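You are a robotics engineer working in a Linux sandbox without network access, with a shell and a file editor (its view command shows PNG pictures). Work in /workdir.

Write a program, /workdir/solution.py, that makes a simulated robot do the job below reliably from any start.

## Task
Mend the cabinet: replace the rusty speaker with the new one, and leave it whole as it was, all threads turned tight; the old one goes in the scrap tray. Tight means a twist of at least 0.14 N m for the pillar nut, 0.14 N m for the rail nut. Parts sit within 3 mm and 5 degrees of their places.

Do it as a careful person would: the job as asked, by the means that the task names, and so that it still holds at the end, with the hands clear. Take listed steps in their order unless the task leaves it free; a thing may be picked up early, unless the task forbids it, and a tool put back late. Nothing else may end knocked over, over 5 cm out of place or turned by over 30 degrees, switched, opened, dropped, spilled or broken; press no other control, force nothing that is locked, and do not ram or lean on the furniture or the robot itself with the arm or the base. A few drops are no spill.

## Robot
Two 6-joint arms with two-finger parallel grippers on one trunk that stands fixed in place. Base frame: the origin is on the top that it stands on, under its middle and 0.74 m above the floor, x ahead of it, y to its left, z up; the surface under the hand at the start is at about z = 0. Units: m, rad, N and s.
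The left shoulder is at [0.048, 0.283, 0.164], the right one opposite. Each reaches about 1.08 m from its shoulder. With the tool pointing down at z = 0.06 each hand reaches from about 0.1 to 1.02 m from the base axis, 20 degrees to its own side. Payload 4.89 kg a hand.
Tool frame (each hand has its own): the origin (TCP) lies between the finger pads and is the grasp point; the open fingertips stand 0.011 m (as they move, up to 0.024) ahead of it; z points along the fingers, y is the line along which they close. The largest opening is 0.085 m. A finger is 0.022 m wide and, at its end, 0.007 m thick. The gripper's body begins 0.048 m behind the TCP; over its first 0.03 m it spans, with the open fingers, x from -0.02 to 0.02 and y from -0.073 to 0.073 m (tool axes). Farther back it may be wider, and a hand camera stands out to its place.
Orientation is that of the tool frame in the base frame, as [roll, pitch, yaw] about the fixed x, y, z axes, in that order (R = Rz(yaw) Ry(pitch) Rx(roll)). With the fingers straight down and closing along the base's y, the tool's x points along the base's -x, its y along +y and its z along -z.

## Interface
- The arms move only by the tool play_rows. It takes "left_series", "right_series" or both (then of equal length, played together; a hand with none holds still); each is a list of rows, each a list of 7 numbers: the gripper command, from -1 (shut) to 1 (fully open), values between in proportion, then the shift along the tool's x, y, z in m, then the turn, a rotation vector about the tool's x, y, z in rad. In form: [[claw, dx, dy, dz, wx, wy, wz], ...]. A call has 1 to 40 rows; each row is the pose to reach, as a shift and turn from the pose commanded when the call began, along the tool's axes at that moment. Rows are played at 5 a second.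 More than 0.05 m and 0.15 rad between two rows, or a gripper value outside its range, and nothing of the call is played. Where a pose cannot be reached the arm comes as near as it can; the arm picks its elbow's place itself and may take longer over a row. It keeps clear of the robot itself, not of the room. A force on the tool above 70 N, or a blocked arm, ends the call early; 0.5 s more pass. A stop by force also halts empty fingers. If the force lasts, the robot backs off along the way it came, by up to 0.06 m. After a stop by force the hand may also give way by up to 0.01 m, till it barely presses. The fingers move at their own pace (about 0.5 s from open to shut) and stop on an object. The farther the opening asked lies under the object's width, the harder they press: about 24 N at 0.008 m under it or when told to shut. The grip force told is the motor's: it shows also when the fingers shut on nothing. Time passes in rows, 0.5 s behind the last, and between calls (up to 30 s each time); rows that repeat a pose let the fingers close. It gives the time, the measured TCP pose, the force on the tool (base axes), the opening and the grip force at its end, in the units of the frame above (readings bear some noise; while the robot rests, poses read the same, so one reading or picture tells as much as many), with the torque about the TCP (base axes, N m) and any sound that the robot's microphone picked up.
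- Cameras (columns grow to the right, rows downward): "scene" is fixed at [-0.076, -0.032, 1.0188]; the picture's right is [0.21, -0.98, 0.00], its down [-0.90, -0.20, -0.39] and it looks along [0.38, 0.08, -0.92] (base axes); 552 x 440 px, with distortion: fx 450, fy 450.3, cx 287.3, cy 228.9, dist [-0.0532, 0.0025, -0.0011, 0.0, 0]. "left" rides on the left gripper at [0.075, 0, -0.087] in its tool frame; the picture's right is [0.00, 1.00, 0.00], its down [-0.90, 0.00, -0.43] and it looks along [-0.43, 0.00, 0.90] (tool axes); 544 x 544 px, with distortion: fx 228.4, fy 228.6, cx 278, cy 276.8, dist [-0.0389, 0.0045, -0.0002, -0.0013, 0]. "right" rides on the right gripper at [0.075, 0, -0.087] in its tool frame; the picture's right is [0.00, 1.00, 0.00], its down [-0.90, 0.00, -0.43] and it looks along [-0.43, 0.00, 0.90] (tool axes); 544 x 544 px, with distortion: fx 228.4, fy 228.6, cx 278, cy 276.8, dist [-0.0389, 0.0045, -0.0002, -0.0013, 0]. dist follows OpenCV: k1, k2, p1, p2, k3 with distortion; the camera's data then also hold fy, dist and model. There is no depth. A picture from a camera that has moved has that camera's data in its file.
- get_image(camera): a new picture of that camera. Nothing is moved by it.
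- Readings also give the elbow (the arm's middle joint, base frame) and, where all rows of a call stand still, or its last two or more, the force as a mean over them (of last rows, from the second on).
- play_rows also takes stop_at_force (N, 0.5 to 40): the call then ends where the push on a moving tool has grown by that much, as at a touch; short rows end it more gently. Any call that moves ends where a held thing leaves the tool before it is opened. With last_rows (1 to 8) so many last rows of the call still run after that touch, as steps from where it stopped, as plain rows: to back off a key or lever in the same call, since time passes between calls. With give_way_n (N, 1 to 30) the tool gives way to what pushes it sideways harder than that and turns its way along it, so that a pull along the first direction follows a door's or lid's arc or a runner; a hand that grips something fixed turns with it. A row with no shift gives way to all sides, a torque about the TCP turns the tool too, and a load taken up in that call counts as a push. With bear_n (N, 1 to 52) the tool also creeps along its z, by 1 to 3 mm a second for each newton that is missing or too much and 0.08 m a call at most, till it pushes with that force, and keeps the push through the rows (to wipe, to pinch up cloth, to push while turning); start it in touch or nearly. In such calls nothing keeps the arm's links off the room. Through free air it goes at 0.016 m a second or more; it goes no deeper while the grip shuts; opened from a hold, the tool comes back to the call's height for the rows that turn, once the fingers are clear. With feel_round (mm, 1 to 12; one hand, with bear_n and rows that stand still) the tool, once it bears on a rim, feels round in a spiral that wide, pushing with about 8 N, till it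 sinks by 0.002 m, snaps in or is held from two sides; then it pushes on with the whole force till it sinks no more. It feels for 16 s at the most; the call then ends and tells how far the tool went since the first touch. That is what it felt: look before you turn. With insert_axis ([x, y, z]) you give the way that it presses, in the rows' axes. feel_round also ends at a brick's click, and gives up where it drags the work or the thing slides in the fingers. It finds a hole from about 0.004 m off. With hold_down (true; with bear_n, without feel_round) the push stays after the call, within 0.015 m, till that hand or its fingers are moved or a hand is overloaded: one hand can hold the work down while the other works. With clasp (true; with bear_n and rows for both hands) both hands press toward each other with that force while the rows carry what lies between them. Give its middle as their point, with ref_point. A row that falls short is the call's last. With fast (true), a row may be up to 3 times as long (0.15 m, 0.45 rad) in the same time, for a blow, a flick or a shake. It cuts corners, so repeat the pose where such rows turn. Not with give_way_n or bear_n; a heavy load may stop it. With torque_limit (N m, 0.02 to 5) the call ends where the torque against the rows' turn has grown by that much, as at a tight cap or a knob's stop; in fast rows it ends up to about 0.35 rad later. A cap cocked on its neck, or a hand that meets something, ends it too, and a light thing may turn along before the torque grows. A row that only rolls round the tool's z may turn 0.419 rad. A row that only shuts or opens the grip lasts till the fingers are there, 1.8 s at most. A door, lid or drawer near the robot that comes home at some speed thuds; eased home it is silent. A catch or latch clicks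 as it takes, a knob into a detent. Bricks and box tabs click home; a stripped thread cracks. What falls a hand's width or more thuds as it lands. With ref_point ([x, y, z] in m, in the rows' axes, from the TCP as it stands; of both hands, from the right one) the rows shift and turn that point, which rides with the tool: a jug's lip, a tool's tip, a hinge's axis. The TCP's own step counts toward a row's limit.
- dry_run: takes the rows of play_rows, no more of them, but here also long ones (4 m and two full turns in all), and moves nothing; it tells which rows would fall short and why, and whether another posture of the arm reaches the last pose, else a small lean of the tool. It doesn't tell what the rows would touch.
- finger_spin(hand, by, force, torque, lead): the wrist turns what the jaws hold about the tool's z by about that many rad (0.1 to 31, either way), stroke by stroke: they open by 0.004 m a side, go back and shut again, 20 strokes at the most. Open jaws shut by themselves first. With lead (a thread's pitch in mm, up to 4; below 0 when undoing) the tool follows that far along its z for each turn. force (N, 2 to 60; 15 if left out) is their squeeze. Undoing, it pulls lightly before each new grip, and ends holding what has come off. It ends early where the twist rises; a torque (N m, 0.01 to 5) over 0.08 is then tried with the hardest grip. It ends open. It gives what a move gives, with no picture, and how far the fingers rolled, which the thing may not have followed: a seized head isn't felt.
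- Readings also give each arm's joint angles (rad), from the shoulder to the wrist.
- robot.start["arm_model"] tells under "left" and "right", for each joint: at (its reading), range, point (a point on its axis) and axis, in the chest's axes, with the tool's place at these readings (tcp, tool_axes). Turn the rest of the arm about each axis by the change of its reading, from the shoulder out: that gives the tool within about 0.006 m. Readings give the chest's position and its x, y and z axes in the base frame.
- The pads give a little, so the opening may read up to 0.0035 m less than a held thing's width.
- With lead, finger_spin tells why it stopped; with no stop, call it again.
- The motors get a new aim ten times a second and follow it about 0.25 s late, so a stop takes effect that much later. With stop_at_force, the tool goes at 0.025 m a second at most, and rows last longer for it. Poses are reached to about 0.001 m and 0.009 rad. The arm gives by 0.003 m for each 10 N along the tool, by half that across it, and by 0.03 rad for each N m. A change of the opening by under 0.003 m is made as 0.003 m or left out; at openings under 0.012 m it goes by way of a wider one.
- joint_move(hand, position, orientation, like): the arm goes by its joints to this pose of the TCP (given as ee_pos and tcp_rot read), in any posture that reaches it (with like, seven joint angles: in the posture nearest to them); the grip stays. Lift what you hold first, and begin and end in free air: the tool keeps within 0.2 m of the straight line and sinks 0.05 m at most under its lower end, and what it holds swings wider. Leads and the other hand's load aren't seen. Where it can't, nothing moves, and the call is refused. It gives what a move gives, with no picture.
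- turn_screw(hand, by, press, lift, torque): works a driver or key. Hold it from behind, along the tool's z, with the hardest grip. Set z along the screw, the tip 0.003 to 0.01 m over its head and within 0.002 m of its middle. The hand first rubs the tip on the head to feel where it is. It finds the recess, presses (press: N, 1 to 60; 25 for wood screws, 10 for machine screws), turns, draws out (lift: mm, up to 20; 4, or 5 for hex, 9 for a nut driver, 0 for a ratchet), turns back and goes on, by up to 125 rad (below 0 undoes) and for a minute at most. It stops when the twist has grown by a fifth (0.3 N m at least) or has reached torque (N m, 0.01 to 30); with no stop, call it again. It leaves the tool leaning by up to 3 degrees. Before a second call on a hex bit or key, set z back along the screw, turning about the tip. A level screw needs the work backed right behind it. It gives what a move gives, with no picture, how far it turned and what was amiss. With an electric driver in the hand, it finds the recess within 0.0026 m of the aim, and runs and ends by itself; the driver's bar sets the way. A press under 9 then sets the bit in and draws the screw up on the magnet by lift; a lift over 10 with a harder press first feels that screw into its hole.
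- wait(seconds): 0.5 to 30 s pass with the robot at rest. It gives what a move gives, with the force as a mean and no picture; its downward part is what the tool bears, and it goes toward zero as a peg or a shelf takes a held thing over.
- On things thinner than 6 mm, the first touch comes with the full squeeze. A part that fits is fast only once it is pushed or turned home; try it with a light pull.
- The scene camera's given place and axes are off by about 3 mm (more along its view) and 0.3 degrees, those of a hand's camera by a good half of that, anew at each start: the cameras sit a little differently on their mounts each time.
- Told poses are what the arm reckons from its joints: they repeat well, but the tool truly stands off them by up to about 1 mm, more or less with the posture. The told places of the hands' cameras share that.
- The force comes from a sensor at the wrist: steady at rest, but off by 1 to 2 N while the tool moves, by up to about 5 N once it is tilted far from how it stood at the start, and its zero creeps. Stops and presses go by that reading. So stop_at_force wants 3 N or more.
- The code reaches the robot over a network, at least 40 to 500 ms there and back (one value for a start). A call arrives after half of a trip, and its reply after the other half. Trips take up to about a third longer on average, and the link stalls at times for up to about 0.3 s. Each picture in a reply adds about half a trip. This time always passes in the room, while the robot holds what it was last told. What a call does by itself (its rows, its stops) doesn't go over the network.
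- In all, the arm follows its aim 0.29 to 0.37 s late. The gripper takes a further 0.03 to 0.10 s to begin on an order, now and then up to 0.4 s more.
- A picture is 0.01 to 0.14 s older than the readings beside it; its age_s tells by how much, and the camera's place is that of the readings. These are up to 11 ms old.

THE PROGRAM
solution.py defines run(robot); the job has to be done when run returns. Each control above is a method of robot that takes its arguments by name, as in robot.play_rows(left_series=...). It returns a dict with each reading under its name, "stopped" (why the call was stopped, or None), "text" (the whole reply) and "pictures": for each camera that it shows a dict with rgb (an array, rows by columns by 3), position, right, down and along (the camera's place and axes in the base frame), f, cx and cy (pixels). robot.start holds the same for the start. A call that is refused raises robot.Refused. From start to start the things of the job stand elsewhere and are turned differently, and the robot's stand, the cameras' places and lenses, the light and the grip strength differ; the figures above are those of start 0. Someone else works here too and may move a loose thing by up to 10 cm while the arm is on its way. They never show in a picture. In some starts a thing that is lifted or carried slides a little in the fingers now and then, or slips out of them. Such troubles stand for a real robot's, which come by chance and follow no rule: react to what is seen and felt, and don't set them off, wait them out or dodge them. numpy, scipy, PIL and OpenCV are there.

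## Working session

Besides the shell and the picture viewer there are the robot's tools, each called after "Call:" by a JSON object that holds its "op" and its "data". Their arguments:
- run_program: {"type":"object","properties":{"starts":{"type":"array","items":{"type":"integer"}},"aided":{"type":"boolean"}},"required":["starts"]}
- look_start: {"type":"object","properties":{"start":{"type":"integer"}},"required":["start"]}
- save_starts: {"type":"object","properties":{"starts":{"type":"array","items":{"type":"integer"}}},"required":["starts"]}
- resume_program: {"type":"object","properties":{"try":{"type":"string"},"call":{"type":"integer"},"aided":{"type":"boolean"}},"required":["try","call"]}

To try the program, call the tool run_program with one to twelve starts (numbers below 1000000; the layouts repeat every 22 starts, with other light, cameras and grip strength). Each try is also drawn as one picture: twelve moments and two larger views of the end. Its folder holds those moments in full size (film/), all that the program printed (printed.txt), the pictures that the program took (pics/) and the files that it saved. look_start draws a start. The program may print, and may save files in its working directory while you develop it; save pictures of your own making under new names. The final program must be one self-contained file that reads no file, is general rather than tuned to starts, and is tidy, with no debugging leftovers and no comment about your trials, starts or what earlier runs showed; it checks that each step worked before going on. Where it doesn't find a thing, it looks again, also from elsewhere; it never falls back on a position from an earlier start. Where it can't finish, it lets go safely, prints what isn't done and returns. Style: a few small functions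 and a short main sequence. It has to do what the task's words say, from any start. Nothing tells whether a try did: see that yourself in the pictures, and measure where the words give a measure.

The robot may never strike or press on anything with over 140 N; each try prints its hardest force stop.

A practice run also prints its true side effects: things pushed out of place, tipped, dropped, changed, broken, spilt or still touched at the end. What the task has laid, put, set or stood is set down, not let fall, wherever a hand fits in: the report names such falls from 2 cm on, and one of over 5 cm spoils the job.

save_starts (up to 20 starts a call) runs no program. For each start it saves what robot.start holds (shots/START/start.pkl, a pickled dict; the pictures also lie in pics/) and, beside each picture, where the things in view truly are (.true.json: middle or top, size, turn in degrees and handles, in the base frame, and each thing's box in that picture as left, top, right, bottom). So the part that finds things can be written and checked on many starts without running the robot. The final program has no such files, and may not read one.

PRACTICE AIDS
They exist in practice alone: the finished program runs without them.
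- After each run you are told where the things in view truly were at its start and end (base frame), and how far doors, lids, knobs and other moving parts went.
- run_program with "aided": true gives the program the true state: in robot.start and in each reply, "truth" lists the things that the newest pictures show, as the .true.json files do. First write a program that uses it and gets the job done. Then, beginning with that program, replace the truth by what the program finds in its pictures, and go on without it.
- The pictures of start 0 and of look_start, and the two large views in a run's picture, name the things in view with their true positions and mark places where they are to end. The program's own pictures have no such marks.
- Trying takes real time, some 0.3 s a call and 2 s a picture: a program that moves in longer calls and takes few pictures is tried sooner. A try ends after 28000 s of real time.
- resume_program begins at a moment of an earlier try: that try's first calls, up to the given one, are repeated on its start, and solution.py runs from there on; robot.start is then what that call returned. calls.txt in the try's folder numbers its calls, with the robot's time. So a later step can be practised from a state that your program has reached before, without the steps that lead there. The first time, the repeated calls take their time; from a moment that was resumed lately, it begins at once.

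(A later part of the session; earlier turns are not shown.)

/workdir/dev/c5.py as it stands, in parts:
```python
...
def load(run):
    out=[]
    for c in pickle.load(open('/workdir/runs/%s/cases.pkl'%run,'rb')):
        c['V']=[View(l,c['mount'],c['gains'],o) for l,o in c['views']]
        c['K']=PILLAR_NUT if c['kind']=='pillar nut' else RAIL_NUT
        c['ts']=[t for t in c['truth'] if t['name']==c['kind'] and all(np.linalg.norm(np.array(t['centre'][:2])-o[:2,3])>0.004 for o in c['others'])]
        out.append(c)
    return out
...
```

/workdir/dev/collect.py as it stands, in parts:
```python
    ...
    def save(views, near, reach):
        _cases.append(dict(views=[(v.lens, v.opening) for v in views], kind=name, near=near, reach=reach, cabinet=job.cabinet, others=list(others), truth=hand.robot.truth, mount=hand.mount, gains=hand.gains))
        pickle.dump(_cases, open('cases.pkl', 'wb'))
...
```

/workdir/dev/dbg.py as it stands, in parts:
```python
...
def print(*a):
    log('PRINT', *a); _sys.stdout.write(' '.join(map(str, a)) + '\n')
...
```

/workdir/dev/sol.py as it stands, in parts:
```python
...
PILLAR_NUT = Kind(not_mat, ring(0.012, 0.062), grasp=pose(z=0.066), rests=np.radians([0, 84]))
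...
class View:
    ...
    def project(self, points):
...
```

Call:
{"op": "run_program", "data": {"starts": [40,41,42,43,44,45,46,47,48,49,50,51], "aided": true}}

```text
start 40: the program ran to its end; ended at 165 s after 68 calls; force stops 0; side effects: none; picture: runs/030_start40/film.png
truly, at the start (base frame, m): practice cabinet middle [0.204, -0.012, 0.054], turned -92.0 degrees; new speaker middle [0.072, 0.261, 0.026], turned -92.0 degrees; back rail middle [0.191, -0.012, 0.09], turned -92.0 degrees; pillar nut middle [0.151, 0.032, 0.05], turned -92.0 degrees; pillar nut middle [0.235, 0.029, 0.05], turned -92.0 degrees; pillar nut middle [0.148, -0.052, 0.05], turned -92.0 degrees; pillar nut middle [0.231, -0.055, 0.05], turned -92.0 degrees; rail nut middle [0.196, 0.117, 0.104], turned -92.0 degrees; rail nut middle [0.186, -0.14, 0.104], turned -92.0 degrees; rusty speaker middle [0.191, -0.012, 0.042], turned -92.0 degrees; scrap tray top [0.243, 0.25, 0.004], turned -90.0 degrees; leaflet middle [0.539, -0.083, 0.133], turned -87.0 degrees
truly, at the end (base frame, m): practice cabinet middle [0.204, -0.012, 0.054], turned -92.0 degrees; new speaker middle [0.072, 0.261, 0.026], turned -92.0 degrees; back rail middle [0.191, -0.012, 0.09], turned -92.0 degrees; pillar nut middle [0.15, 0.032, 0.05], turned -92.0 degrees; pillar nut middle [0.234, 0.029, 0.05], turned -92.0 degrees; pillar nut middle [0.147, -0.052, 0.05], turned -92.0 degrees; pillar nut middle [0.231, -0.055, 0.05], turned -92.0 degrees; rail nut middle [0.196, 0.117, 0.104], turned -92.0 degrees; rail nut middle [0.515, -0.31, 0.009], turned 41.0 degrees; rusty speaker middle [0.191, -0.012, 0.042], turned -92.0 degrees; scrap tray top [0.243, 0.25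, 0.004], turned -90.0 degrees; leaflet middle [0.539, -0.083, 0.133], turned -87.0 degrees
TEST drop
FAILED the rail nut isn't found

start 41: the program ran to its end; ended at 472 s after 243 calls; force stops 0; side effects: none; picture: runs/030_start41/film.png
truly, at the start (base frame, m): practice cabinet middle [0.225, -0.015, 0.054], turned -91.0 degrees; new speaker middle [0.029, 0.23, 0.026], turned -86.0 degrees; back rail middle [0.212, -0.015, 0.09], turned -91.0 degrees; pillar nut middle [0.171, 0.027, 0.05], turned -91.0 degrees; pillar nut middle [0.255, 0.026, 0.05], turned -91.0 degrees; pillar nut middle [0.169, -0.057, 0.05], turned -91.0 degrees; pillar nut middle [0.253, -0.058, 0.05], turned -91.0 degrees; rail nut middle [0.214, 0.114, 0.104], turned -91.0 degrees; rail nut middle [0.21, -0.144, 0.104], turned -91.0 degrees; rusty speaker middle [0.212, -0.015, 0.042], turned -91.0 degrees; scrap tray top [0.243, 0.25, 0.004], turned -90.0 degrees; leaflet middle [0.5, -0.026, 0.133], turned -79.0 degrees; scrap tray middle [0.243, 0.25, 0.014], turned -90.0 degrees
truly, at the end (base frame, m): practice cabinet middle [0.224, -0.016, 0.054], turned -91.0 degrees; new speaker middle [0.029, 0.23, 0.026], turned -86.0 degrees; back rail middle [0.48, -0.476, 0.006], turned -46.0 degrees; pillar nut middle [0.17, 0.027, 0.05], turned -91.0 degrees; pillar nut middle [0.254, 0.026, 0.05], turned -91.0 degrees; pillar nut middle [0.169, -0.057, 0.05], turned -91.0 degrees; pillar nut middle [0.32, -0.395, 0.031], turned -29.0 degrees; rail nut middle [0.386, -0.561, 0.009], turned -58.0 degrees; rail nut middle [0.336, -0.551, 0.009], turned -61.0 degrees; rusty speaker middle [0.211, -0.016, 0.042], turned -91.0 degrees; scrap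 tray top [0.243, 0.25, 0.004], turned -90.0 degrees; leaflet middle [0.5, -0.026, 0.133], turned -79.0 degrees
TEST drop
ok rail nut 15 85
TEST drop
ok pillar nut 5 43
TEST drop
ok pillar nut 9 47

start 42: the program ran to its end; ended at 499 s after 222 calls; force stops 0; side effects: none; picture: runs/030_start42/film.png
truly, at the start (base frame, m): practice cabinet middle [0.218, -0.036, 0.054], turned -81.0 degrees; new speaker middle [0.061, 0.23, 0.026], turned -56.0 degrees; back rail middle [0.205, -0.038, 0.09], turned -81.0 degrees; pillar nut middle [0.157, -0.003, 0.05], turned -81.0 degrees; pillar nut middle [0.24, 0.01, 0.05], turned -81.0 degrees; pillar nut middle [0.17, -0.086, 0.05], turned -81.0 degrees; pillar nut middle [0.253, -0.073, 0.05], turned -81.0 degrees; rail nut middle [0.185, 0.09, 0.104], turned -81.0 degrees; rail nut middle [0.225, -0.165, 0.104], turned -81.0 degrees; rusty speaker middle [0.205, -0.038, 0.042], turned -81.0 degrees; scrap tray top [0.243, 0.25, 0.004], turned -90.0 degrees; leaflet middle [0.524, -0.114, 0.133], turned -96.0 degrees
truly, at the end (base frame, m): practice cabinet middle [0.217, -0.036, 0.054], turned -81.0 degrees; new speaker middle [0.061, 0.23, 0.026], turned -56.0 degrees; back rail middle [0.481, -0.475, 0.006], turned -46.0 degrees; pillar nut middle [0.157, -0.003, 0.05], turned -81.0 degrees; pillar nut middle [0.322, -0.396, 0.031], turned -13.0 degrees; pillar nut middle [0.17, -0.086, 0.05], turned -81.0 degrees; pillar nut middle [0.253, -0.073, 0.05], turned -81.0 degrees; rail nut middle [0.385, -0.561, 0.009], turned -69.0 degrees; rail nut middle [0.336, -0.551, 0.009], turned -29.0 degrees; rusty speaker middle [0.205, -0.038, 0.042], turned -81.0 degrees;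 scrap tray top [0.243, 0.25, 0.004], turned -90.0 degrees; leaflet middle [0.524, -0.114, 0.133], turned -96.0 degrees
TEST drop
ok rail nut 19 55
TEST drop
ok pillar nut 20 55
TEST drop
ok pillar nut 5 45

start 43: the program ran to its end; ended at 316 s after 144 calls; force stops 0; side effects: none; picture: runs/030_start43/film.png
truly, at the start (base frame, m): practice cabinet middle [0.228, -0.035, 0.054], turned -109.0 degrees; new speaker middle [0.063, 0.245, 0.026], turned -102.0 degrees; back rail middle [0.216, -0.031, 0.09], turned -109.0 degrees; pillar nut middle [0.191, 0.023, 0.05], turned -109.0 degrees; pillar nut middle [0.27, -0.005, 0.05], turned -109.0 degrees; pillar nut middle [0.163, -0.057, 0.05], turned -109.0 degrees; pillar nut middle [0.242, -0.084, 0.05], turned -109.0 degrees; rail nut middle [0.259, 0.091, 0.104], turned -109.0 degrees; rail nut middle [0.174, -0.153, 0.104], turned -109.0 degrees; rusty speaker middle [0.216, -0.031, 0.042], turned -109.0 degrees; scrap tray top [0.243, 0.25, 0.004], turned -90.0 degrees; leaflet middle [0.526, -0.079, 0.133], turned -96.0 degrees; scrap tray middle [0.243, 0.25, 0.014], turned -90.0 degrees
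truly, at the end (base frame, m): practice cabinet middle [0.228, -0.035, 0.054], turned -109.0 degrees; new speaker middle [0.063, 0.245, 0.026], turned -102.0 degrees; back rail middle [0.216, -0.031, 0.09], turned -109.0 degrees; pillar nut middle [0.191, 0.023, 0.05], turned -109.0 degrees; pillar nut middle [0.27, -0.005, 0.05], turned -109.0 degrees; pillar nut middle [0.163, -0.057, 0.05], turned -109.0 degrees; pillar nut middle [0.242, -0.084, 0.05], turned -109.0 degrees; rail nut middle [0.278, -0.058, 0.025], turned -75.0 degrees; rail nut middle [0.174, -0.153, 0.104], turned -109.0 degrees; rusty speaker middle [0.216, -0.031, 0.042], turned -109.0 degrees; scrap tray top [0.243, 0.25, 0.004], turned -90.0 degrees; leaflet middle [0.526, -0.079, 0.133], turned -96.0 degrees; scrap tray middle [0.243, 0.25, 0.014], turned -90.0 degrees
TEST drop
the fingers missed the rail nut
the fingers missed the rail nut
the fingers missed the rail nut
the fingers missed the rail nut
the fingers missed the rail nut
FAILED the rail nut keeps going astray

start 44: the program ran to its end; ended at 694 s after 305 calls; force stops 0; side effects: none; picture: runs/030_start44/film.png
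truly, at the start (base frame, m): practice cabinet middle [0.2, -0.043, 0.054], turned -96.0 degrees; new speaker middle [0.081, 0.194, 0.026], turned -62.0 degrees; back rail middle [0.187, -0.042, 0.09], turned -96.0 degrees; pillar nut middle [0.15, 0.004, 0.05], turned -96.0 degrees; pillar nut middle [0.233, -0.004, 0.05], turned -96.0 degrees; pillar nut middle [0.141, -0.079, 0.05], turned -96.0 degrees; pillar nut middle [0.225, -0.088, 0.05], turned -96.0 degrees; rail nut middle [0.2, 0.087, 0.104], turned -96.0 degrees; rail nut middle [0.174, -0.17, 0.104], turned -96.0 degrees; rusty speaker middle [0.187, -0.042, 0.042], turned -96.0 degrees; scrap tray top [0.243, 0.25, 0.004], turned -90.0 degrees; leaflet middle [0.521, 0.088, 0.133], turned -104.0 degrees; scrap tray middle [0.243, 0.25, 0.014], turned -90.0 degrees
truly, at the end (base frame, m): 
TEST drop
ok rail nut 18 48
TEST drop
ok pillar nut 12 43
TEST drop
the pillar nut doesn't come free
the fingers missed the pillar nut
ok pillar nut 13 146

start 45: the program ran to its end; ended at 480 s after 198 calls; force stops 0; side effects: none; picture: runs/030_start45/film.png
truly, at the start (base frame, m): practice cabinet middle [0.217, -0.028, 0.054], turned -92.0 degrees; new speaker middle [0.045, 0.22, 0.026], turned -102.0 degrees; back rail middle [0.204, -0.028, 0.09], turned -92.0 degrees; pillar nut middle [0.164, 0.016, 0.05], turned -92.0 degrees; pillar nut middle [0.248, 0.012, 0.05], turned -92.0 degrees; pillar nut middle [0.161, -0.068, 0.05], turned -92.0 degrees; pillar nut middle [0.245, -0.072, 0.05], turned -92.0 degrees; rail nut middle [0.21, 0.101, 0.104], turned -92.0 degrees; rail nut middle [0.199, -0.157, 0.104], turned -92.0 degrees; rusty speaker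 middle [0.204, -0.028, 0.042], turned -92.0 degrees; scrap tray top [0.243, 0.25, 0.004], turned -90.0 degrees; leaflet middle [0.517, -0.096, 0.133], turned -89.0 degrees; scrap tray middle [0.243, 0.25, 0.014], turned -90.0 degrees
truly, at the end (base frame, m): practice cabinet middle [0.217, -0.029, 0.054], turned -92.0 degrees; new speaker middle [0.045, 0.22, 0.026], turned -102.0 degrees; back rail middle [0.481, -0.475, 0.006], turned -46.0 degrees; pillar nut middle [0.164, 0.016, 0.05], turned -92.0 degrees; pillar nut middle [0.248, 0.012, 0.05], turned -92.0 degrees; pillar nut middle [0.16, -0.068, 0.05], turned -92.0 degrees; pillar nut middle [0.322, -0.394, 0.031], turned -105.0 degrees; rail nut middle [0.335, -0.55, 0.009], turned -41.0 degrees; rail nut middle [0.385, -0.559, 0.009], turned -15.0 degrees; rusty speaker middle [0.204, -0.028, 0.042], turned -92.0 degrees; scrap tray top [0.243, 0.25, 0.004], turned -90.0 degrees; leaflet middle [0.517, -0.096, 0.133], turned -89.0 degrees
TEST drop
ok rail nut 5 43
TEST drop
ok pillar nut 10 43
TEST drop
ok pillar nut 4 45

start 46: the program ran to its end; ended at 544 s after 214 calls; force stops 0; side effects: none; picture: runs/030_start46/film.png
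truly, at the start (base frame, m): practice cabinet middle [0.198, -0.034, 0.054], turned -88.0 degrees; new speaker middle [0.05, 0.221, 0.026], turned -101.0 degrees; back rail middle [0.185, -0.034, 0.09], turned -88.0 degrees; pillar nut middle [0.142, 0.006, 0.05], turned -88.0 degrees; pillar nut middle [0.226, 0.009, 0.05], turned -88.0 degrees; pillar nut middle [0.145, -0.078, 0.05], turned -88.0 degrees; pillar nut middle [0.229, -0.075, 0.05], turned -88.0 degrees; rail nut middle [0.18, 0.095, 0.104], turned -88.0 degrees; rail nut middle [0.191, -0.163, 0.104], turned -88.0 degrees; rusty speaker middle [0.185, -0.034, 0.042], turned -88.0 degrees; scrap tray top [0.243, 0.25, 0.004], turned -90.0 degrees; leaflet middle [0.519, 0.016, 0.133], turned -76.0 degrees; scrap tray middle [0.243, 0.25, 0.014], turned -90.0 degrees
truly, at the end (base frame, m): practice cabinet middle [0.197, -0.034, 0.054], turned -88.0 degrees; new speaker middle [0.05, 0.221, 0.026], turned -101.0 degrees; pillar nut middle [0.141, -0.008, 0.027], turned -40.0 degrees; pillar nut middle [0.225, 0.009, 0.05], turned -88.0 degrees; pillar nut middle [0.144, -0.078, 0.05], turned -87.0 degrees; pillar nut middle [0.228, -0.075, 0.05], turned -88.0 degrees; rusty speaker middle [0.185, -0.034, 0.042], turned -88.0 degrees; scrap tray top [0.243, 0.25, 0.004], turned -90.0 degrees; scrap tray middle [0.243, 0.25, 0.014], turned -90.0 degrees; leaflet middle [0.519, 0.016, 0.133], turned -76.0 degrees
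TEST drop
ok rail nut 4 42
TEST drop
the fingers missed the pillar nut
the fingers missed the pillar nut
the fingers missed the pillar nut
FAILED row 1 steps farther than a row can; nothing moved

start 47: the program ran to its end; ended at 548 s after 263 calls; force stops 0; side effects: none; picture: runs/030_start47/film.png
truly, at the start (base frame, m): practice cabinet middle [0.231, -0.025, 0.054], turned -72.0 degrees; new speaker middle [0.045, 0.247, 0.026], turned -67.0 degrees; back rail middle [0.219, -0.028, 0.09], turned -72.0 degrees; pillar nut middle [0.166, -0.002, 0.05], turned -72.0 degrees; pillar nut middle [0.245, 0.025, 0.05], turned -72.0 degrees; pillar nut middle [0.192, -0.082, 0.05], turned -72.0 degrees; pillar nut middle [0.272, -0.055, 0.05], turned -72.0 degrees; rail nut middle [0.178, 0.094, 0.104], turned -72.0 degrees; rail nut middle [0.259, -0.151, 0.104], turned -72.0 degrees; rusty speaker middle [0.219, -0.028, 0.042], turned -72.0 degrees; scrap tray top [0.243, 0.25, 0.004], turned -90.0 degrees; leaflet middle [0.516, -0.032, 0.133], turned -86.0 degrees; scrap tray middle [0.243, 0.25, 0.014], turned -90.0 degrees
truly, at the end (base frame, m): practice cabinet middle [0.23, -0.025, 0.054], turned -72.0 degrees; new speaker middle [0.045, 0.247, 0.026], turned -67.0 degrees; back rail middle [0.481, -0.475, 0.006], turned -46.0 degrees; pillar nut middle [0.322, -0.395, 0.031], turned 18.0 degrees; pillar nut middle [0.245, 0.024, 0.05], turned -72.0 degrees; pillar nut middle [0.191, -0.082, 0.05], turned -72.0 degrees; pillar nut middle [0.271, -0.056, 0.05], turned -72.0 degrees; rail nut middle [0.336, -0.55, 0.009], turned -104.0 degrees; rail nut middle [0.386, -0.559, 0.009], turned 9.0 degrees; rusty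 speaker middle [0.218, -0.029, 0.042], turned -72.0 degrees; scrap tray top [0.243, 0.25, 0.004], turned -90.0 degrees; leaflet middle [0.516, -0.032, 0.133], turned -86.0 degrees
TEST drop
ok rail nut 13 81
TEST drop
ok pillar nut 3 42
TEST drop
ok pillar nut 16 72

start 48: the program ran to its end; ended at 470 s after 226 calls; force stops 0; side effects: none; picture: runs/030_start48/film.png
truly, at the start (base frame, m): practice cabinet middle [0.227, -0.027, 0.054], turned -91.0 degrees; new speaker middle [0.05, 0.222, 0.026], turned -77.0 degrees; back rail middle [0.214, -0.027, 0.09], turned -91.0 degrees; pillar nut middle [0.173, 0.016, 0.05], turned -91.0 degrees; pillar nut middle [0.257, 0.014, 0.05], turned -91.0 degrees; pillar nut middle [0.171, -0.068, 0.05], turned -91.0 degrees; pillar nut middle [0.255, -0.069, 0.05], turned -91.0 degrees; rail nut middle [0.216, 0.102, 0.104], turned -91.0 degrees; rail nut middle [0.211, -0.156, 0.104], turned -91.0 degrees; rusty speaker middle [0.214, -0.027, 0.042], turned -91.0 degrees; scrap tray top [0.243, 0.25, 0.004], turned -90.0 degrees; leaflet middle [0.468, 0.008, 0.133], turned -91.0 degrees; scrap tray middle [0.243, 0.25, 0.014], turned -90.0 degrees
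truly, at the end (base frame, m): practice cabinet middle [0.226, -0.027, 0.054], turned -91.0 degrees; new speaker middle [0.05, 0.222, 0.026], turned -77.0 degrees; back rail middle [0.48, -0.475, 0.006], turned -46.0 degrees; pillar nut middle [0.322, -0.395, 0.031], turned -46.0 degrees; pillar nut middle [0.256, 0.014, 0.05], turned -91.0 degrees; pillar nut middle [0.17, -0.068, 0.05], turned -91.0 degrees; pillar nut middle [0.254, -0.07, 0.05], turned -91.0 degrees; rail nut middle [0.335, -0.551, 0.009], turned -146.0 degrees; rail nut middle [0.384, -0.561, 0.009], turned -24.0 degrees; rusty speaker middle [0.213, -0.027, 0.042], turned -91.0 degrees; scrap tray top [0.243, 0.25, 0.004], turned -90.0 degrees; leaflet middle [0.468, 0.008, 0.133], turned -91.0 degrees
TEST drop
ok rail nut 10 43
TEST drop
ok pillar nut 6 43
TEST drop
ok pillar nut 17 73

start 49: the program ran to its end; ended at 572 s after 248 calls; force stops 0; side effects: none; picture: runs/030_start49/film.png
truly, at the start (base frame, m): practice cabinet middle [0.209, -0.035, 0.054], turned -93.0 degrees; new speaker middle [0.058, 0.183, 0.026], turned -101.0 degrees; back rail middle [0.196, -0.034, 0.09], turned -93.0 degrees; pillar nut middle [0.156, 0.01, 0.05], turned -93.0 degrees; pillar nut middle [0.24, 0.006, 0.05], turned -93.0 degrees; pillar nut middle [0.152, -0.074, 0.05], turned -93.0 degrees; pillar nut middle [0.236, -0.078, 0.05], turned -93.0 degrees; rail nut middle [0.203, 0.095, 0.104], turned -93.0 degrees; rail nut middle [0.19, -0.163, 0.104], turned -93.0 degrees; rusty speaker middle [0.196, -0.034, 0.042], turned -93.0 degrees; scrap tray top [0.243, 0.25, 0.004], turned -90.0 degrees; leaflet middle [0.497, -0.09, 0.133], turned -101.0 degrees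; scrap tray middle [0.243, 0.25, 0.014], turned -90.0 degrees
truly, at the end (base frame, m): 
TEST drop
ok rail nut 18 54
TEST drop
the fingers missed the pillar nut
the fingers missed the pillar nut
the fingers missed the pillar nut
the fingers missed the pillar nut
the fingers missed the pillar nut
FAILED the pillar nut keeps going astray

start 50: the program ran to its end; ended at 152 s after 68 calls; force stops 0; side effects: none; picture: runs/030_start50/film.png
truly, at the start (base frame, m): practice cabinet middle [0.226, -0.001, 0.054], turned -88.0 degrees; new speaker middle [0.024, 0.232, 0.026], turned -77.0 degrees; back rail middle [0.214, -0.001, 0.09], turned -88.0 degrees; pillar nut middle [0.17, 0.039, 0.05], turned -88.0 degrees; pillar nut middle [0.254, 0.042, 0.05], turned -88.0 degrees; pillar nut middle [0.174, -0.045, 0.05], turned -88.0 degrees; pillar nut middle [0.258, -0.042, 0.05], turned -88.0 degrees; rail nut middle [0.208, 0.127, 0.104], turned -88.0 degrees; rail nut middle [0.219, -0.13, 0.104], turned -88.0 degrees; rusty speaker middle [0.214, -0.001, 0.042], turned -88.0 degrees; scrap tray top [0.243, 0.25, 0.004], turned -90.0 degrees; leaflet middle [0.496, -0.061, 0.133], turned -82.0 degrees; scrap tray middle [0.243, 0.25, 0.014], turned -90.0 degrees
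truly, at the end (base frame, m): practice cabinet middle [0.226, -0.001, 0.054], turned -88.0 degrees; new speaker middle [0.024, 0.232, 0.026], turned -77.0 degrees; back rail middle [0.214, -0.002, 0.09], turned -88.0 degrees; pillar nut middle [0.17, 0.039, 0.05], turned -88.0 degrees; pillar nut middle [0.254, 0.042, 0.05], turned -88.0 degrees; pillar nut middle [0.173, -0.045, 0.05], turned -88.0 degrees; pillar nut middle [0.257, -0.042, 0.05], turned -88.0 degrees; rail nut middle [0.208, 0.127, 0.104], turned -88.0 degrees; rail nut middle [0.382, -0.1, 0.009], turned -156.0 degrees; rusty speaker middle [0.214, -0.002, 0.042], turned -88.0 degrees; scrap tray top [0.243, 0.25, 0.004], turned -90.0 degrees; leaflet middle [0.496, -0.061, 0.133], turned -82.0 degrees
TEST drop
FAILED the rail nut isn't found

start 51: the program ran to its end; ended at 497 s after 211 calls; force stops 0; side effects: none; picture: runs/030_start51/film.png
truly, at the start (base frame, m): practice cabinet middle [0.213, -0.043, 0.054], turned -85.0 degrees; new speaker middle [0.071, 0.224, 0.026], turned -101.0 degrees; back rail middle [0.201, -0.044, 0.09], turned -85.0 degrees; pillar nut middle [0.156, -0.006, 0.05], turned -85.0 degrees; pillar nut middle [0.239, 0.001, 0.05], turned -85.0 degrees; pillar nut middle [0.162, -0.09, 0.05], turned -85.0 degrees; pillar nut middle [0.246, -0.083, 0.05], turned -85.0 degrees; rail nut middle [0.19, 0.084, 0.104], turned -85.0 degrees; rail nut middle [0.211, -0.173, 0.104], turned -85.0 degrees; rusty speaker middle [0.201, -0.044, 0.042], turned -85.0 degrees; scrap tray top [0.243, 0.25, 0.004], turned -90.0 degrees; leaflet middle [0.512, -0.081, 0.133], turned -84.0 degrees
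truly, at the end (base frame, m): practice cabinet middle [0.213, -0.043, 0.054], turned -85.0 degrees; new speaker middle [0.071, 0.224, 0.026], turned -101.0 degrees; back rail middle [0.48, -0.475, 0.006], turned -46.0 degrees; pillar nut middle [0.321, -0.395, 0.031], turned -56.0 degrees; pillar nut middle [0.239, 0.001, 0.05], turned -85.0 degrees; pillar nut middle [0.162, -0.089, 0.05], turned -85.0 degrees; pillar nut middle [0.246, -0.083, 0.05], turned -85.0 degrees; rail nut middle [0.335, -0.55, 0.009], turned -27.0 degrees; rail nut middle [0.386, -0.56, 0.009], turned -14.0 degrees; rusty speaker middle [0.201, -0.044, 0.042], turned -85.0 degrees; scrap tray top [0.243, 0.25, 0.004], turned -90.0 degrees; leaflet middle [0.512, -0.081, 0.133], turned -84.0 degrees
TEST drop
ok rail nut 19 55
TEST drop
ok pillar nut 6 43
TEST drop
ok pillar nut 7 45
```

```bash
cd /workdir; for s in 40 43 46 49 50; do echo "== $s"; awk '/TRIAL/{n++; buf=""} {buf=buf "\n" $0} END{print buf}' runs/030_start$s/log.txt | grep -E "TRIAL| est |seize.go|hold.grip|PRINT|_call|__call__" | grep -vE "^[0-9]+ .*travel" | sed -E 's/ F \[[^]]*\] T \[[^]]*\]//; s/the force on the tool changed by as much//; s/\{.stop_at_force.: /s/' | cut -c1-150 | grep -E "TRIAL| est |PRINT|STOP|hold" | head -16; done; grep -B6 "FAILED" runs/030_start46/log.txt | cut -c1-150
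```

```text
== 40
TRIAL rail nut 19
PRINT TEST drop
   est [411, -615, 10] t47 s0.01 true [515, -310, 9] t180
PRINT FAILED the rail nut isn't found
== 43
TRIAL rail nut 16
PRINT TEST drop
   est [278, -58, 24] t0 s0.75 true [278, -58, 25] t0
   est [278, -58, 24] t0 s0.78 true [278, -58, 25] t0
PRINT the fingers missed the rail nut
   est [276, -59, 30] t47 s0.70 true [278, -58, 25] t0
   est [278, -58, 24] t0 s0.72 true [278, -58, 25] t0
PRINT the fingers missed the rail nut
   est [276, -59, 29] t47 s0.74 true [278, -58, 25] t0
   est [278, -58, 24] t0 s0.74 true [278, -58, 25] t0
PRINT the fingers missed the rail nut
   est [276, -57, 29] t47 s0.70 true [278, -58, 25] t0
   est [278, -58, 24] t0 s0.74 true [278, -58, 25] t0
PRINT the fingers missed the rail nut
   est [279, -58, 24] t0 s0.69 true [278, -58, 25] t0
   est [278, -58, 24] t0 s0.73 true [278, -58, 25] t0
== 46
TRIAL pillar nut 14
PRINT TEST drop
   est [139, -7, 25] t84 s0.48 true [141, -8, 27] t80
   est [138, -9, 28] t84 s0.42 true [141, -8, 27] t80
PRINT the fingers missed the pillar nut
   est [139, -10, 34] t85 s0.44 true [141, -8, 27] t80
   est [139, -9, 30] t84 s0.45 true [141, -8, 27] t80
PRINT the fingers missed the pillar nut
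   est [139, -9, 29] t85 s0.52 true [141, -8, 27] t80
   est [139, -8, 28] t85 s0.45 true [141, -8, 27] t80
PRINT the fingers missed the pillar nut
   est [140, -7, 29] t83 s0.33 true [141, -8, 27] t80
   est [140, -6, 28] t84 s0.29 true [141, -8, 27] t80
PRINT FAILED row 1 steps farther than a row can; nothing moved
== 49
TRIAL pillar nut 17
PRINT TEST drop
   est [258, -149, 48] t0 s0.65 true
   est [258, -149, 47] t0 s0.68 true
PRINT the fingers missed the pillar nut
   est [256, -148, 47] t0 s0.63 true
   est [257, -148, 47] t0 s0.66 true
PRINT the fingers missed the pillar nut
   est [258, -149, 47] t0 s0.64 true
   est [258, -149, 47] t0 s0.67 true
PRINT the fingers missed the pillar nut
   est [257, -149, 47] t0 s0.64 true
   est [258, -148, 47] t0 s0.67 true
PRINT the fingers missed the pillar nut
   est [259, -149, 47] t0 s0.62 true
   est [258, -149, 47] t0 s0.66 true
== 50
TRIAL rail nut 17
PRINT TEST drop
   est [407, -611, 11] t90 s-0.00 true [382, -100, 9] t180
PRINT FAILED the rail nut isn't found
    = locate_nut [119.99, -21.16, 31.21] [-799.86, -589.5, 112.81] 0.29
   est [140, -6, 28] t84 s0.29 true [141, -8, 27] t80
210 go.play t538 [120.7,-22.0,200.2] q-3.86 F [1.5,0.2,0.5] T [-0.04,0.22,-0.01] w31.9 g0   
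211 go.play t541 [126.4,-85.4,199.9] q-2.77 F [0.4,0.2,-0.2] T [0.02,0.07,0.06] w34.8 g0   
212 go.play t542 [126.4,-84.6,142.1] q-2.77 F [1.1,-0.3,1.5] T [-0.08,0.15,0.09] w34.8 g0   
213 go.play t544 [126.4,-84.5,141.2] q-2.77 F [0.6,-0.2,1.1] T [-0.06,0.09,0.06] w34.8 g0 {'stop_at_force': 5}  
PRINT FAILED row 1 steps farther than a row can; nothing moved
```

```bash
cd /workdir/dev; cat > c16.py <<'E'
from c5 import *
out=[]
for s,idx,ctr in ((43,1,(0.278,-0.058,0.025)),(46,3,(0.141,-0.008,0.027)),(49,None,None),(50,0,(0.382,-0.1,0.009))):
    cs=load('030_start%d'%s)
    c=cs[idx] if idx is not None else [c for c in cs if c['K'] is PILLAR_NUT][1]
    if ctr is None:
        print(c['ts']); ctr=c['ts'][0]['centre']
    row=[]
    for v in c['V'][-3:]:
        p=v.project(np.array(ctr)).round().astype(int); h=70
        im=np.pad(v.rgb.clip(0,255).astype(np.uint8),((h,h),(h,h),(0,0)))[max(p[1],0):max(p[1],0)+2*h,max(p[0],0):max(p[0],0)+2*h]
        row.append(cv2.resize(im,(260,260),interpolation=cv2.INTER_CUBIC))
    out.append(np.hstack(row))
Image.fromarray(np.hstack([np.vstack(out[:2]),np.vstack(out[2:])])).save('/tmp/m.png')
E
python3 c16.py | cut -c1-300
```

```text
[]Traceback (most recent call last):
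  File "/workdir/dev/c16.py", line 7, in <module>
    print(c['ts']); ctr=c['ts'][0]['centre']
                        ~~~~~~~^^^
IndexError: list index out of range
```

View /tmp/m.png

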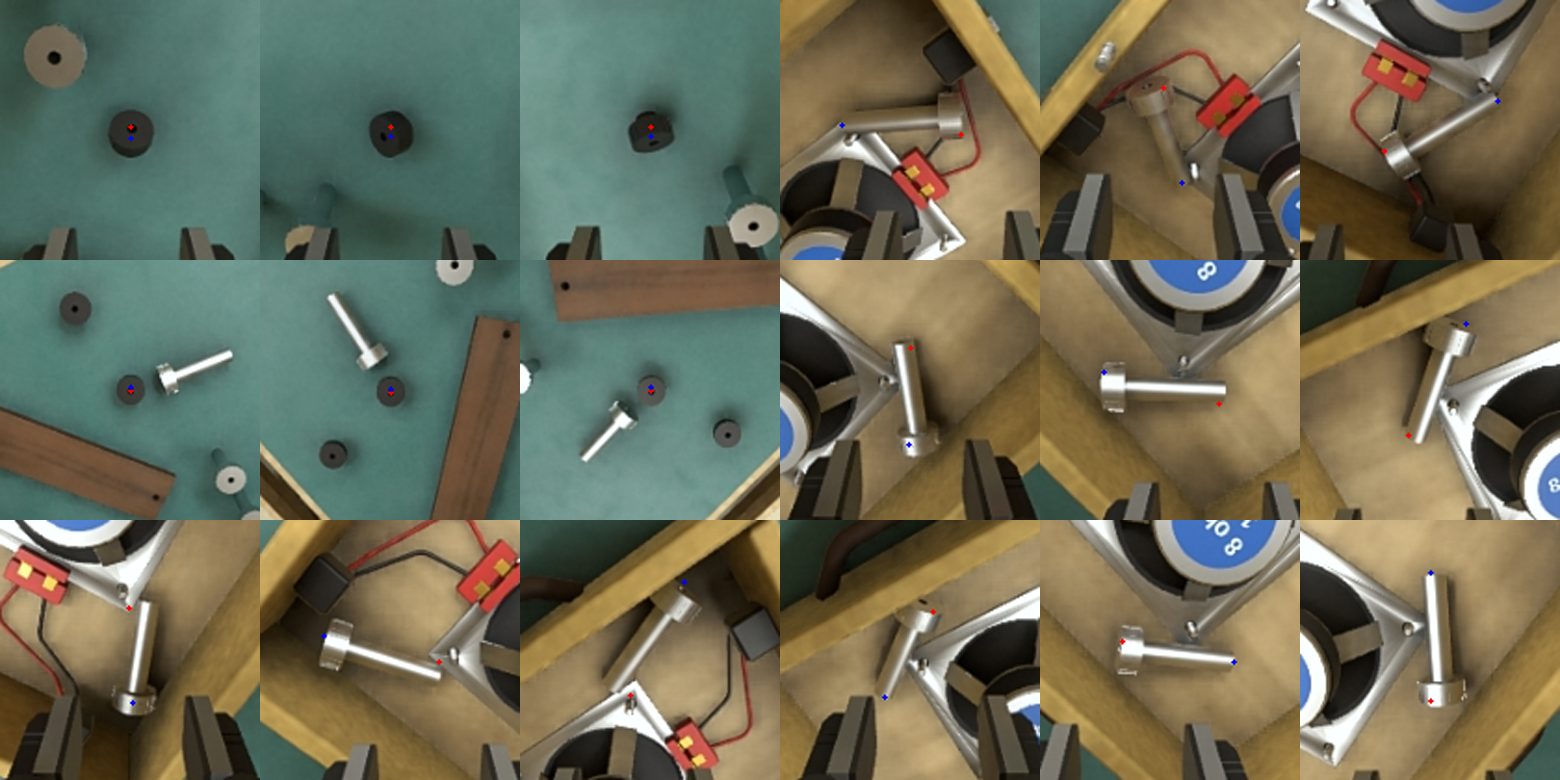

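```bash
cd /workdir/dev; sed -i 's/(49,None,None)/(49,None,(0.258,-0.149,0.047))/' c16.py; python3 c16.py | cut -c1-300; cd ..; for s in 43 46 49; do echo == $s; grep -B4 "PRINT the fingers missed" runs/030_start$s/log.txt | grep -v "^--" | sed -E 's/ T \[[^]]*\]//; s/the force on the tool changed by as much//; s/\{.stop_at_force.: /s/' | cut -c1-110 | head -10; done; grep -A14 "TRIAL pillar" runs/030_start49/log.txt >/dev/null; grep -B3 -A12 "PRINT TEST drop" runs/030_start49/log.txt | tail -16 | cut -c1-220
```

```text
== 43
55 go.play t139 [266.3,-57.6,147.7] q0.01 F [-0.4,-0.6,0.7] w34.8 g0   
56 go.play t144 [274.5,-58.1,61.2] q0.00 F [0.1,-0.5,1.5] w34.8 g0 s5} STOP20:  
57 seize.play t145 [274.5,-58.0,63.3] q0.00 F [-0.1,-0.1,0.0] w34.8 g0   
58 grip.play t147 [274.5,-57.9,63.3] q0.00 F [0.0,-0.2,0.2] w0.0 g27   
PRINT the fingers missed the rail nut
77 go.play t185 [301.0,-68.9,144.9] q-3.55 F [-0.5,-0.3,0.2] w34.8 g0   
78 go.play t189 [286.7,-61.7,71.1] q-3.56 F [-0.9,-0.4,0.8] w34.8 g0 s5} STOP18:  
79 seize.play t190 [286.8,-61.9,73.4] q-3.56 F [-0.6,-0.3,0.3] w34.8 g0   
80 grip.play t192 [286.8,-61.8,73.4] q-3.56 F [-0.6,-0.4,0.1] w0.0 g27   
PRINT the fingers missed the rail nut
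== 46
149 go.play t403 [161.2,-77.8,127.4] q-5.37 F [1.3,-1.6,0.0] w34.8 g0   
150 go.play t405 [155.9,-70.9,113.3] q-5.38 F [1.4,-0.3,0.2] w34.8 g0 s5} STOP6:   
151 seize.play t406 [156.8,-72.0,115.2] q-5.38 F [1.4,-0.9,0.0] w34.8 g0   
152 grip.play t408 [156.7,-72.0,115.0] q-5.38 F [1.3,-0.9,0.0] w0.0 g25   
PRINT the fingers missed the pillar nut
170 go.play t449 [160.4,-85.9,124.3] q-5.38 F [1.3,-1.0,0.4] w34.8 g0   
171 go.play t450 [156.4,-78.1,111.3] q-5.39 F [3.5,-3.1,-0.6] w35.7 g2 s5} STOP5:   
172 seize.play t452 [156.1,-79.3,113.6] q-5.39 F [1.6,-1.4,0.2] w34.8 g0   
173 grip.play t453 [156.2,-79.4,113.6] q-5.39 F [1.5,-1.4,0.1] w0.0 g24   
PRINT the fingers missed the pillar nut
== 49
160 go.play t391 [257.8,-148.9,192.2] q-3.14 F [0.2,0.4,0.3] w34.8 g0   
161 go.play t396 [258.7,-148.4,107.6] q-3.14 F [0.2,0.3,0.9] w34.8 g0 s5} STOP20:  
162 seize.play t397 [258.7,-148.3,109.6] q-3.14 F [0.2,0.2,-0.3] w34.8 g0   
163 grip.play t398 [258.8,-148.3,109.6] q-3.14 F [0.3,0.4,-0.3] w0.0 g31   
PRINT the fingers missed the pillar nut
181 go.play t433 [256.8,-148.5,192.4] q-3.14 F [0.1,0.6,0.0] w34.8 g0   
182 go.play t438 [257.3,-148.0,107.5] q-3.14 F [0.1,0.7,0.8] w34.8 g1 s5} STOP20:  
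183 seize.play t439 [257.0,-148.0,109.5] q-3.14 F [0.2,0.5,-0.3] w34.8 g0   
184 grip.play t440 [257.0,-148.0,109.5] q-3.14 F [0.3,0.6,-0.2] w0.0 g31   
PRINT the fingers missed the pillar nut
141 go.play t353 [240.8,5.1,200.0] q-1.62 F [0.3,0.5,-0.9] T [-0.04,0.05,-0.03] w23.7 g39   
142 go.play t355 [285.9,-216.8,200.2] q-1.72 F [-0.3,0.5,0.2] T [-0.07,-0.02,-0.02] w34.5 g0   ['heard: thud']
143 go.play t356 [285.9,-216.9,200.1] q-1.72 F [-0.1,0.7,-0.2] T [-0.07,-0.01,-0.02] w0.0 g28   
PRINT TEST drop
144 grip.play t358 [285.9,-216.9,200.1] q-1.72 F [-0.1,0.7,-0.2] T [-0.11,-0.02,-0.01] w32.0 g0   
145 go.play t360 [286.4,-216.8,290.7] q-1.06 F [0.3,0.1,-0.8] T [0.01,0.06,-0.02] w32.0 g0   
146 right_nut.look_round.picture LOOK 
147 go.play t363 [285.7,-217.2,290.3] q-2.86 F [0.3,0.3,-0.7] T [-0.03,0.06,-0.01] w32.0 g0   
148 right_nut.look_round.picture LOOK 
149 go.play t367 [285.8,-217.2,289.9] q-4.66 F [0.3,0.4,-0.3] T [-0.04,0.05,-0.02] w32.0 g0   
150 right_nut.look_round.picture LOOK 
    = locate_nut [258.07, -149.3, 73.99] [-0.0, -0.0, 1000.0] 0.65
   est [258, -149, 48] t0 s0.65 true
151 go.play t371 [258.0,-149.9,200.1] q-4.41 F [0.0,0.0,-0.2] T [0.03,0.01,-0.01] w32.0 g0   
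152 go.play t372 [258.0,-149.9,194.1] q-4.41 F [0.3,0.6,0.1] T [-0.07,0.05,-0.01] w32.0 g0   
153 right_nut.look_round.picture LOOK 
```

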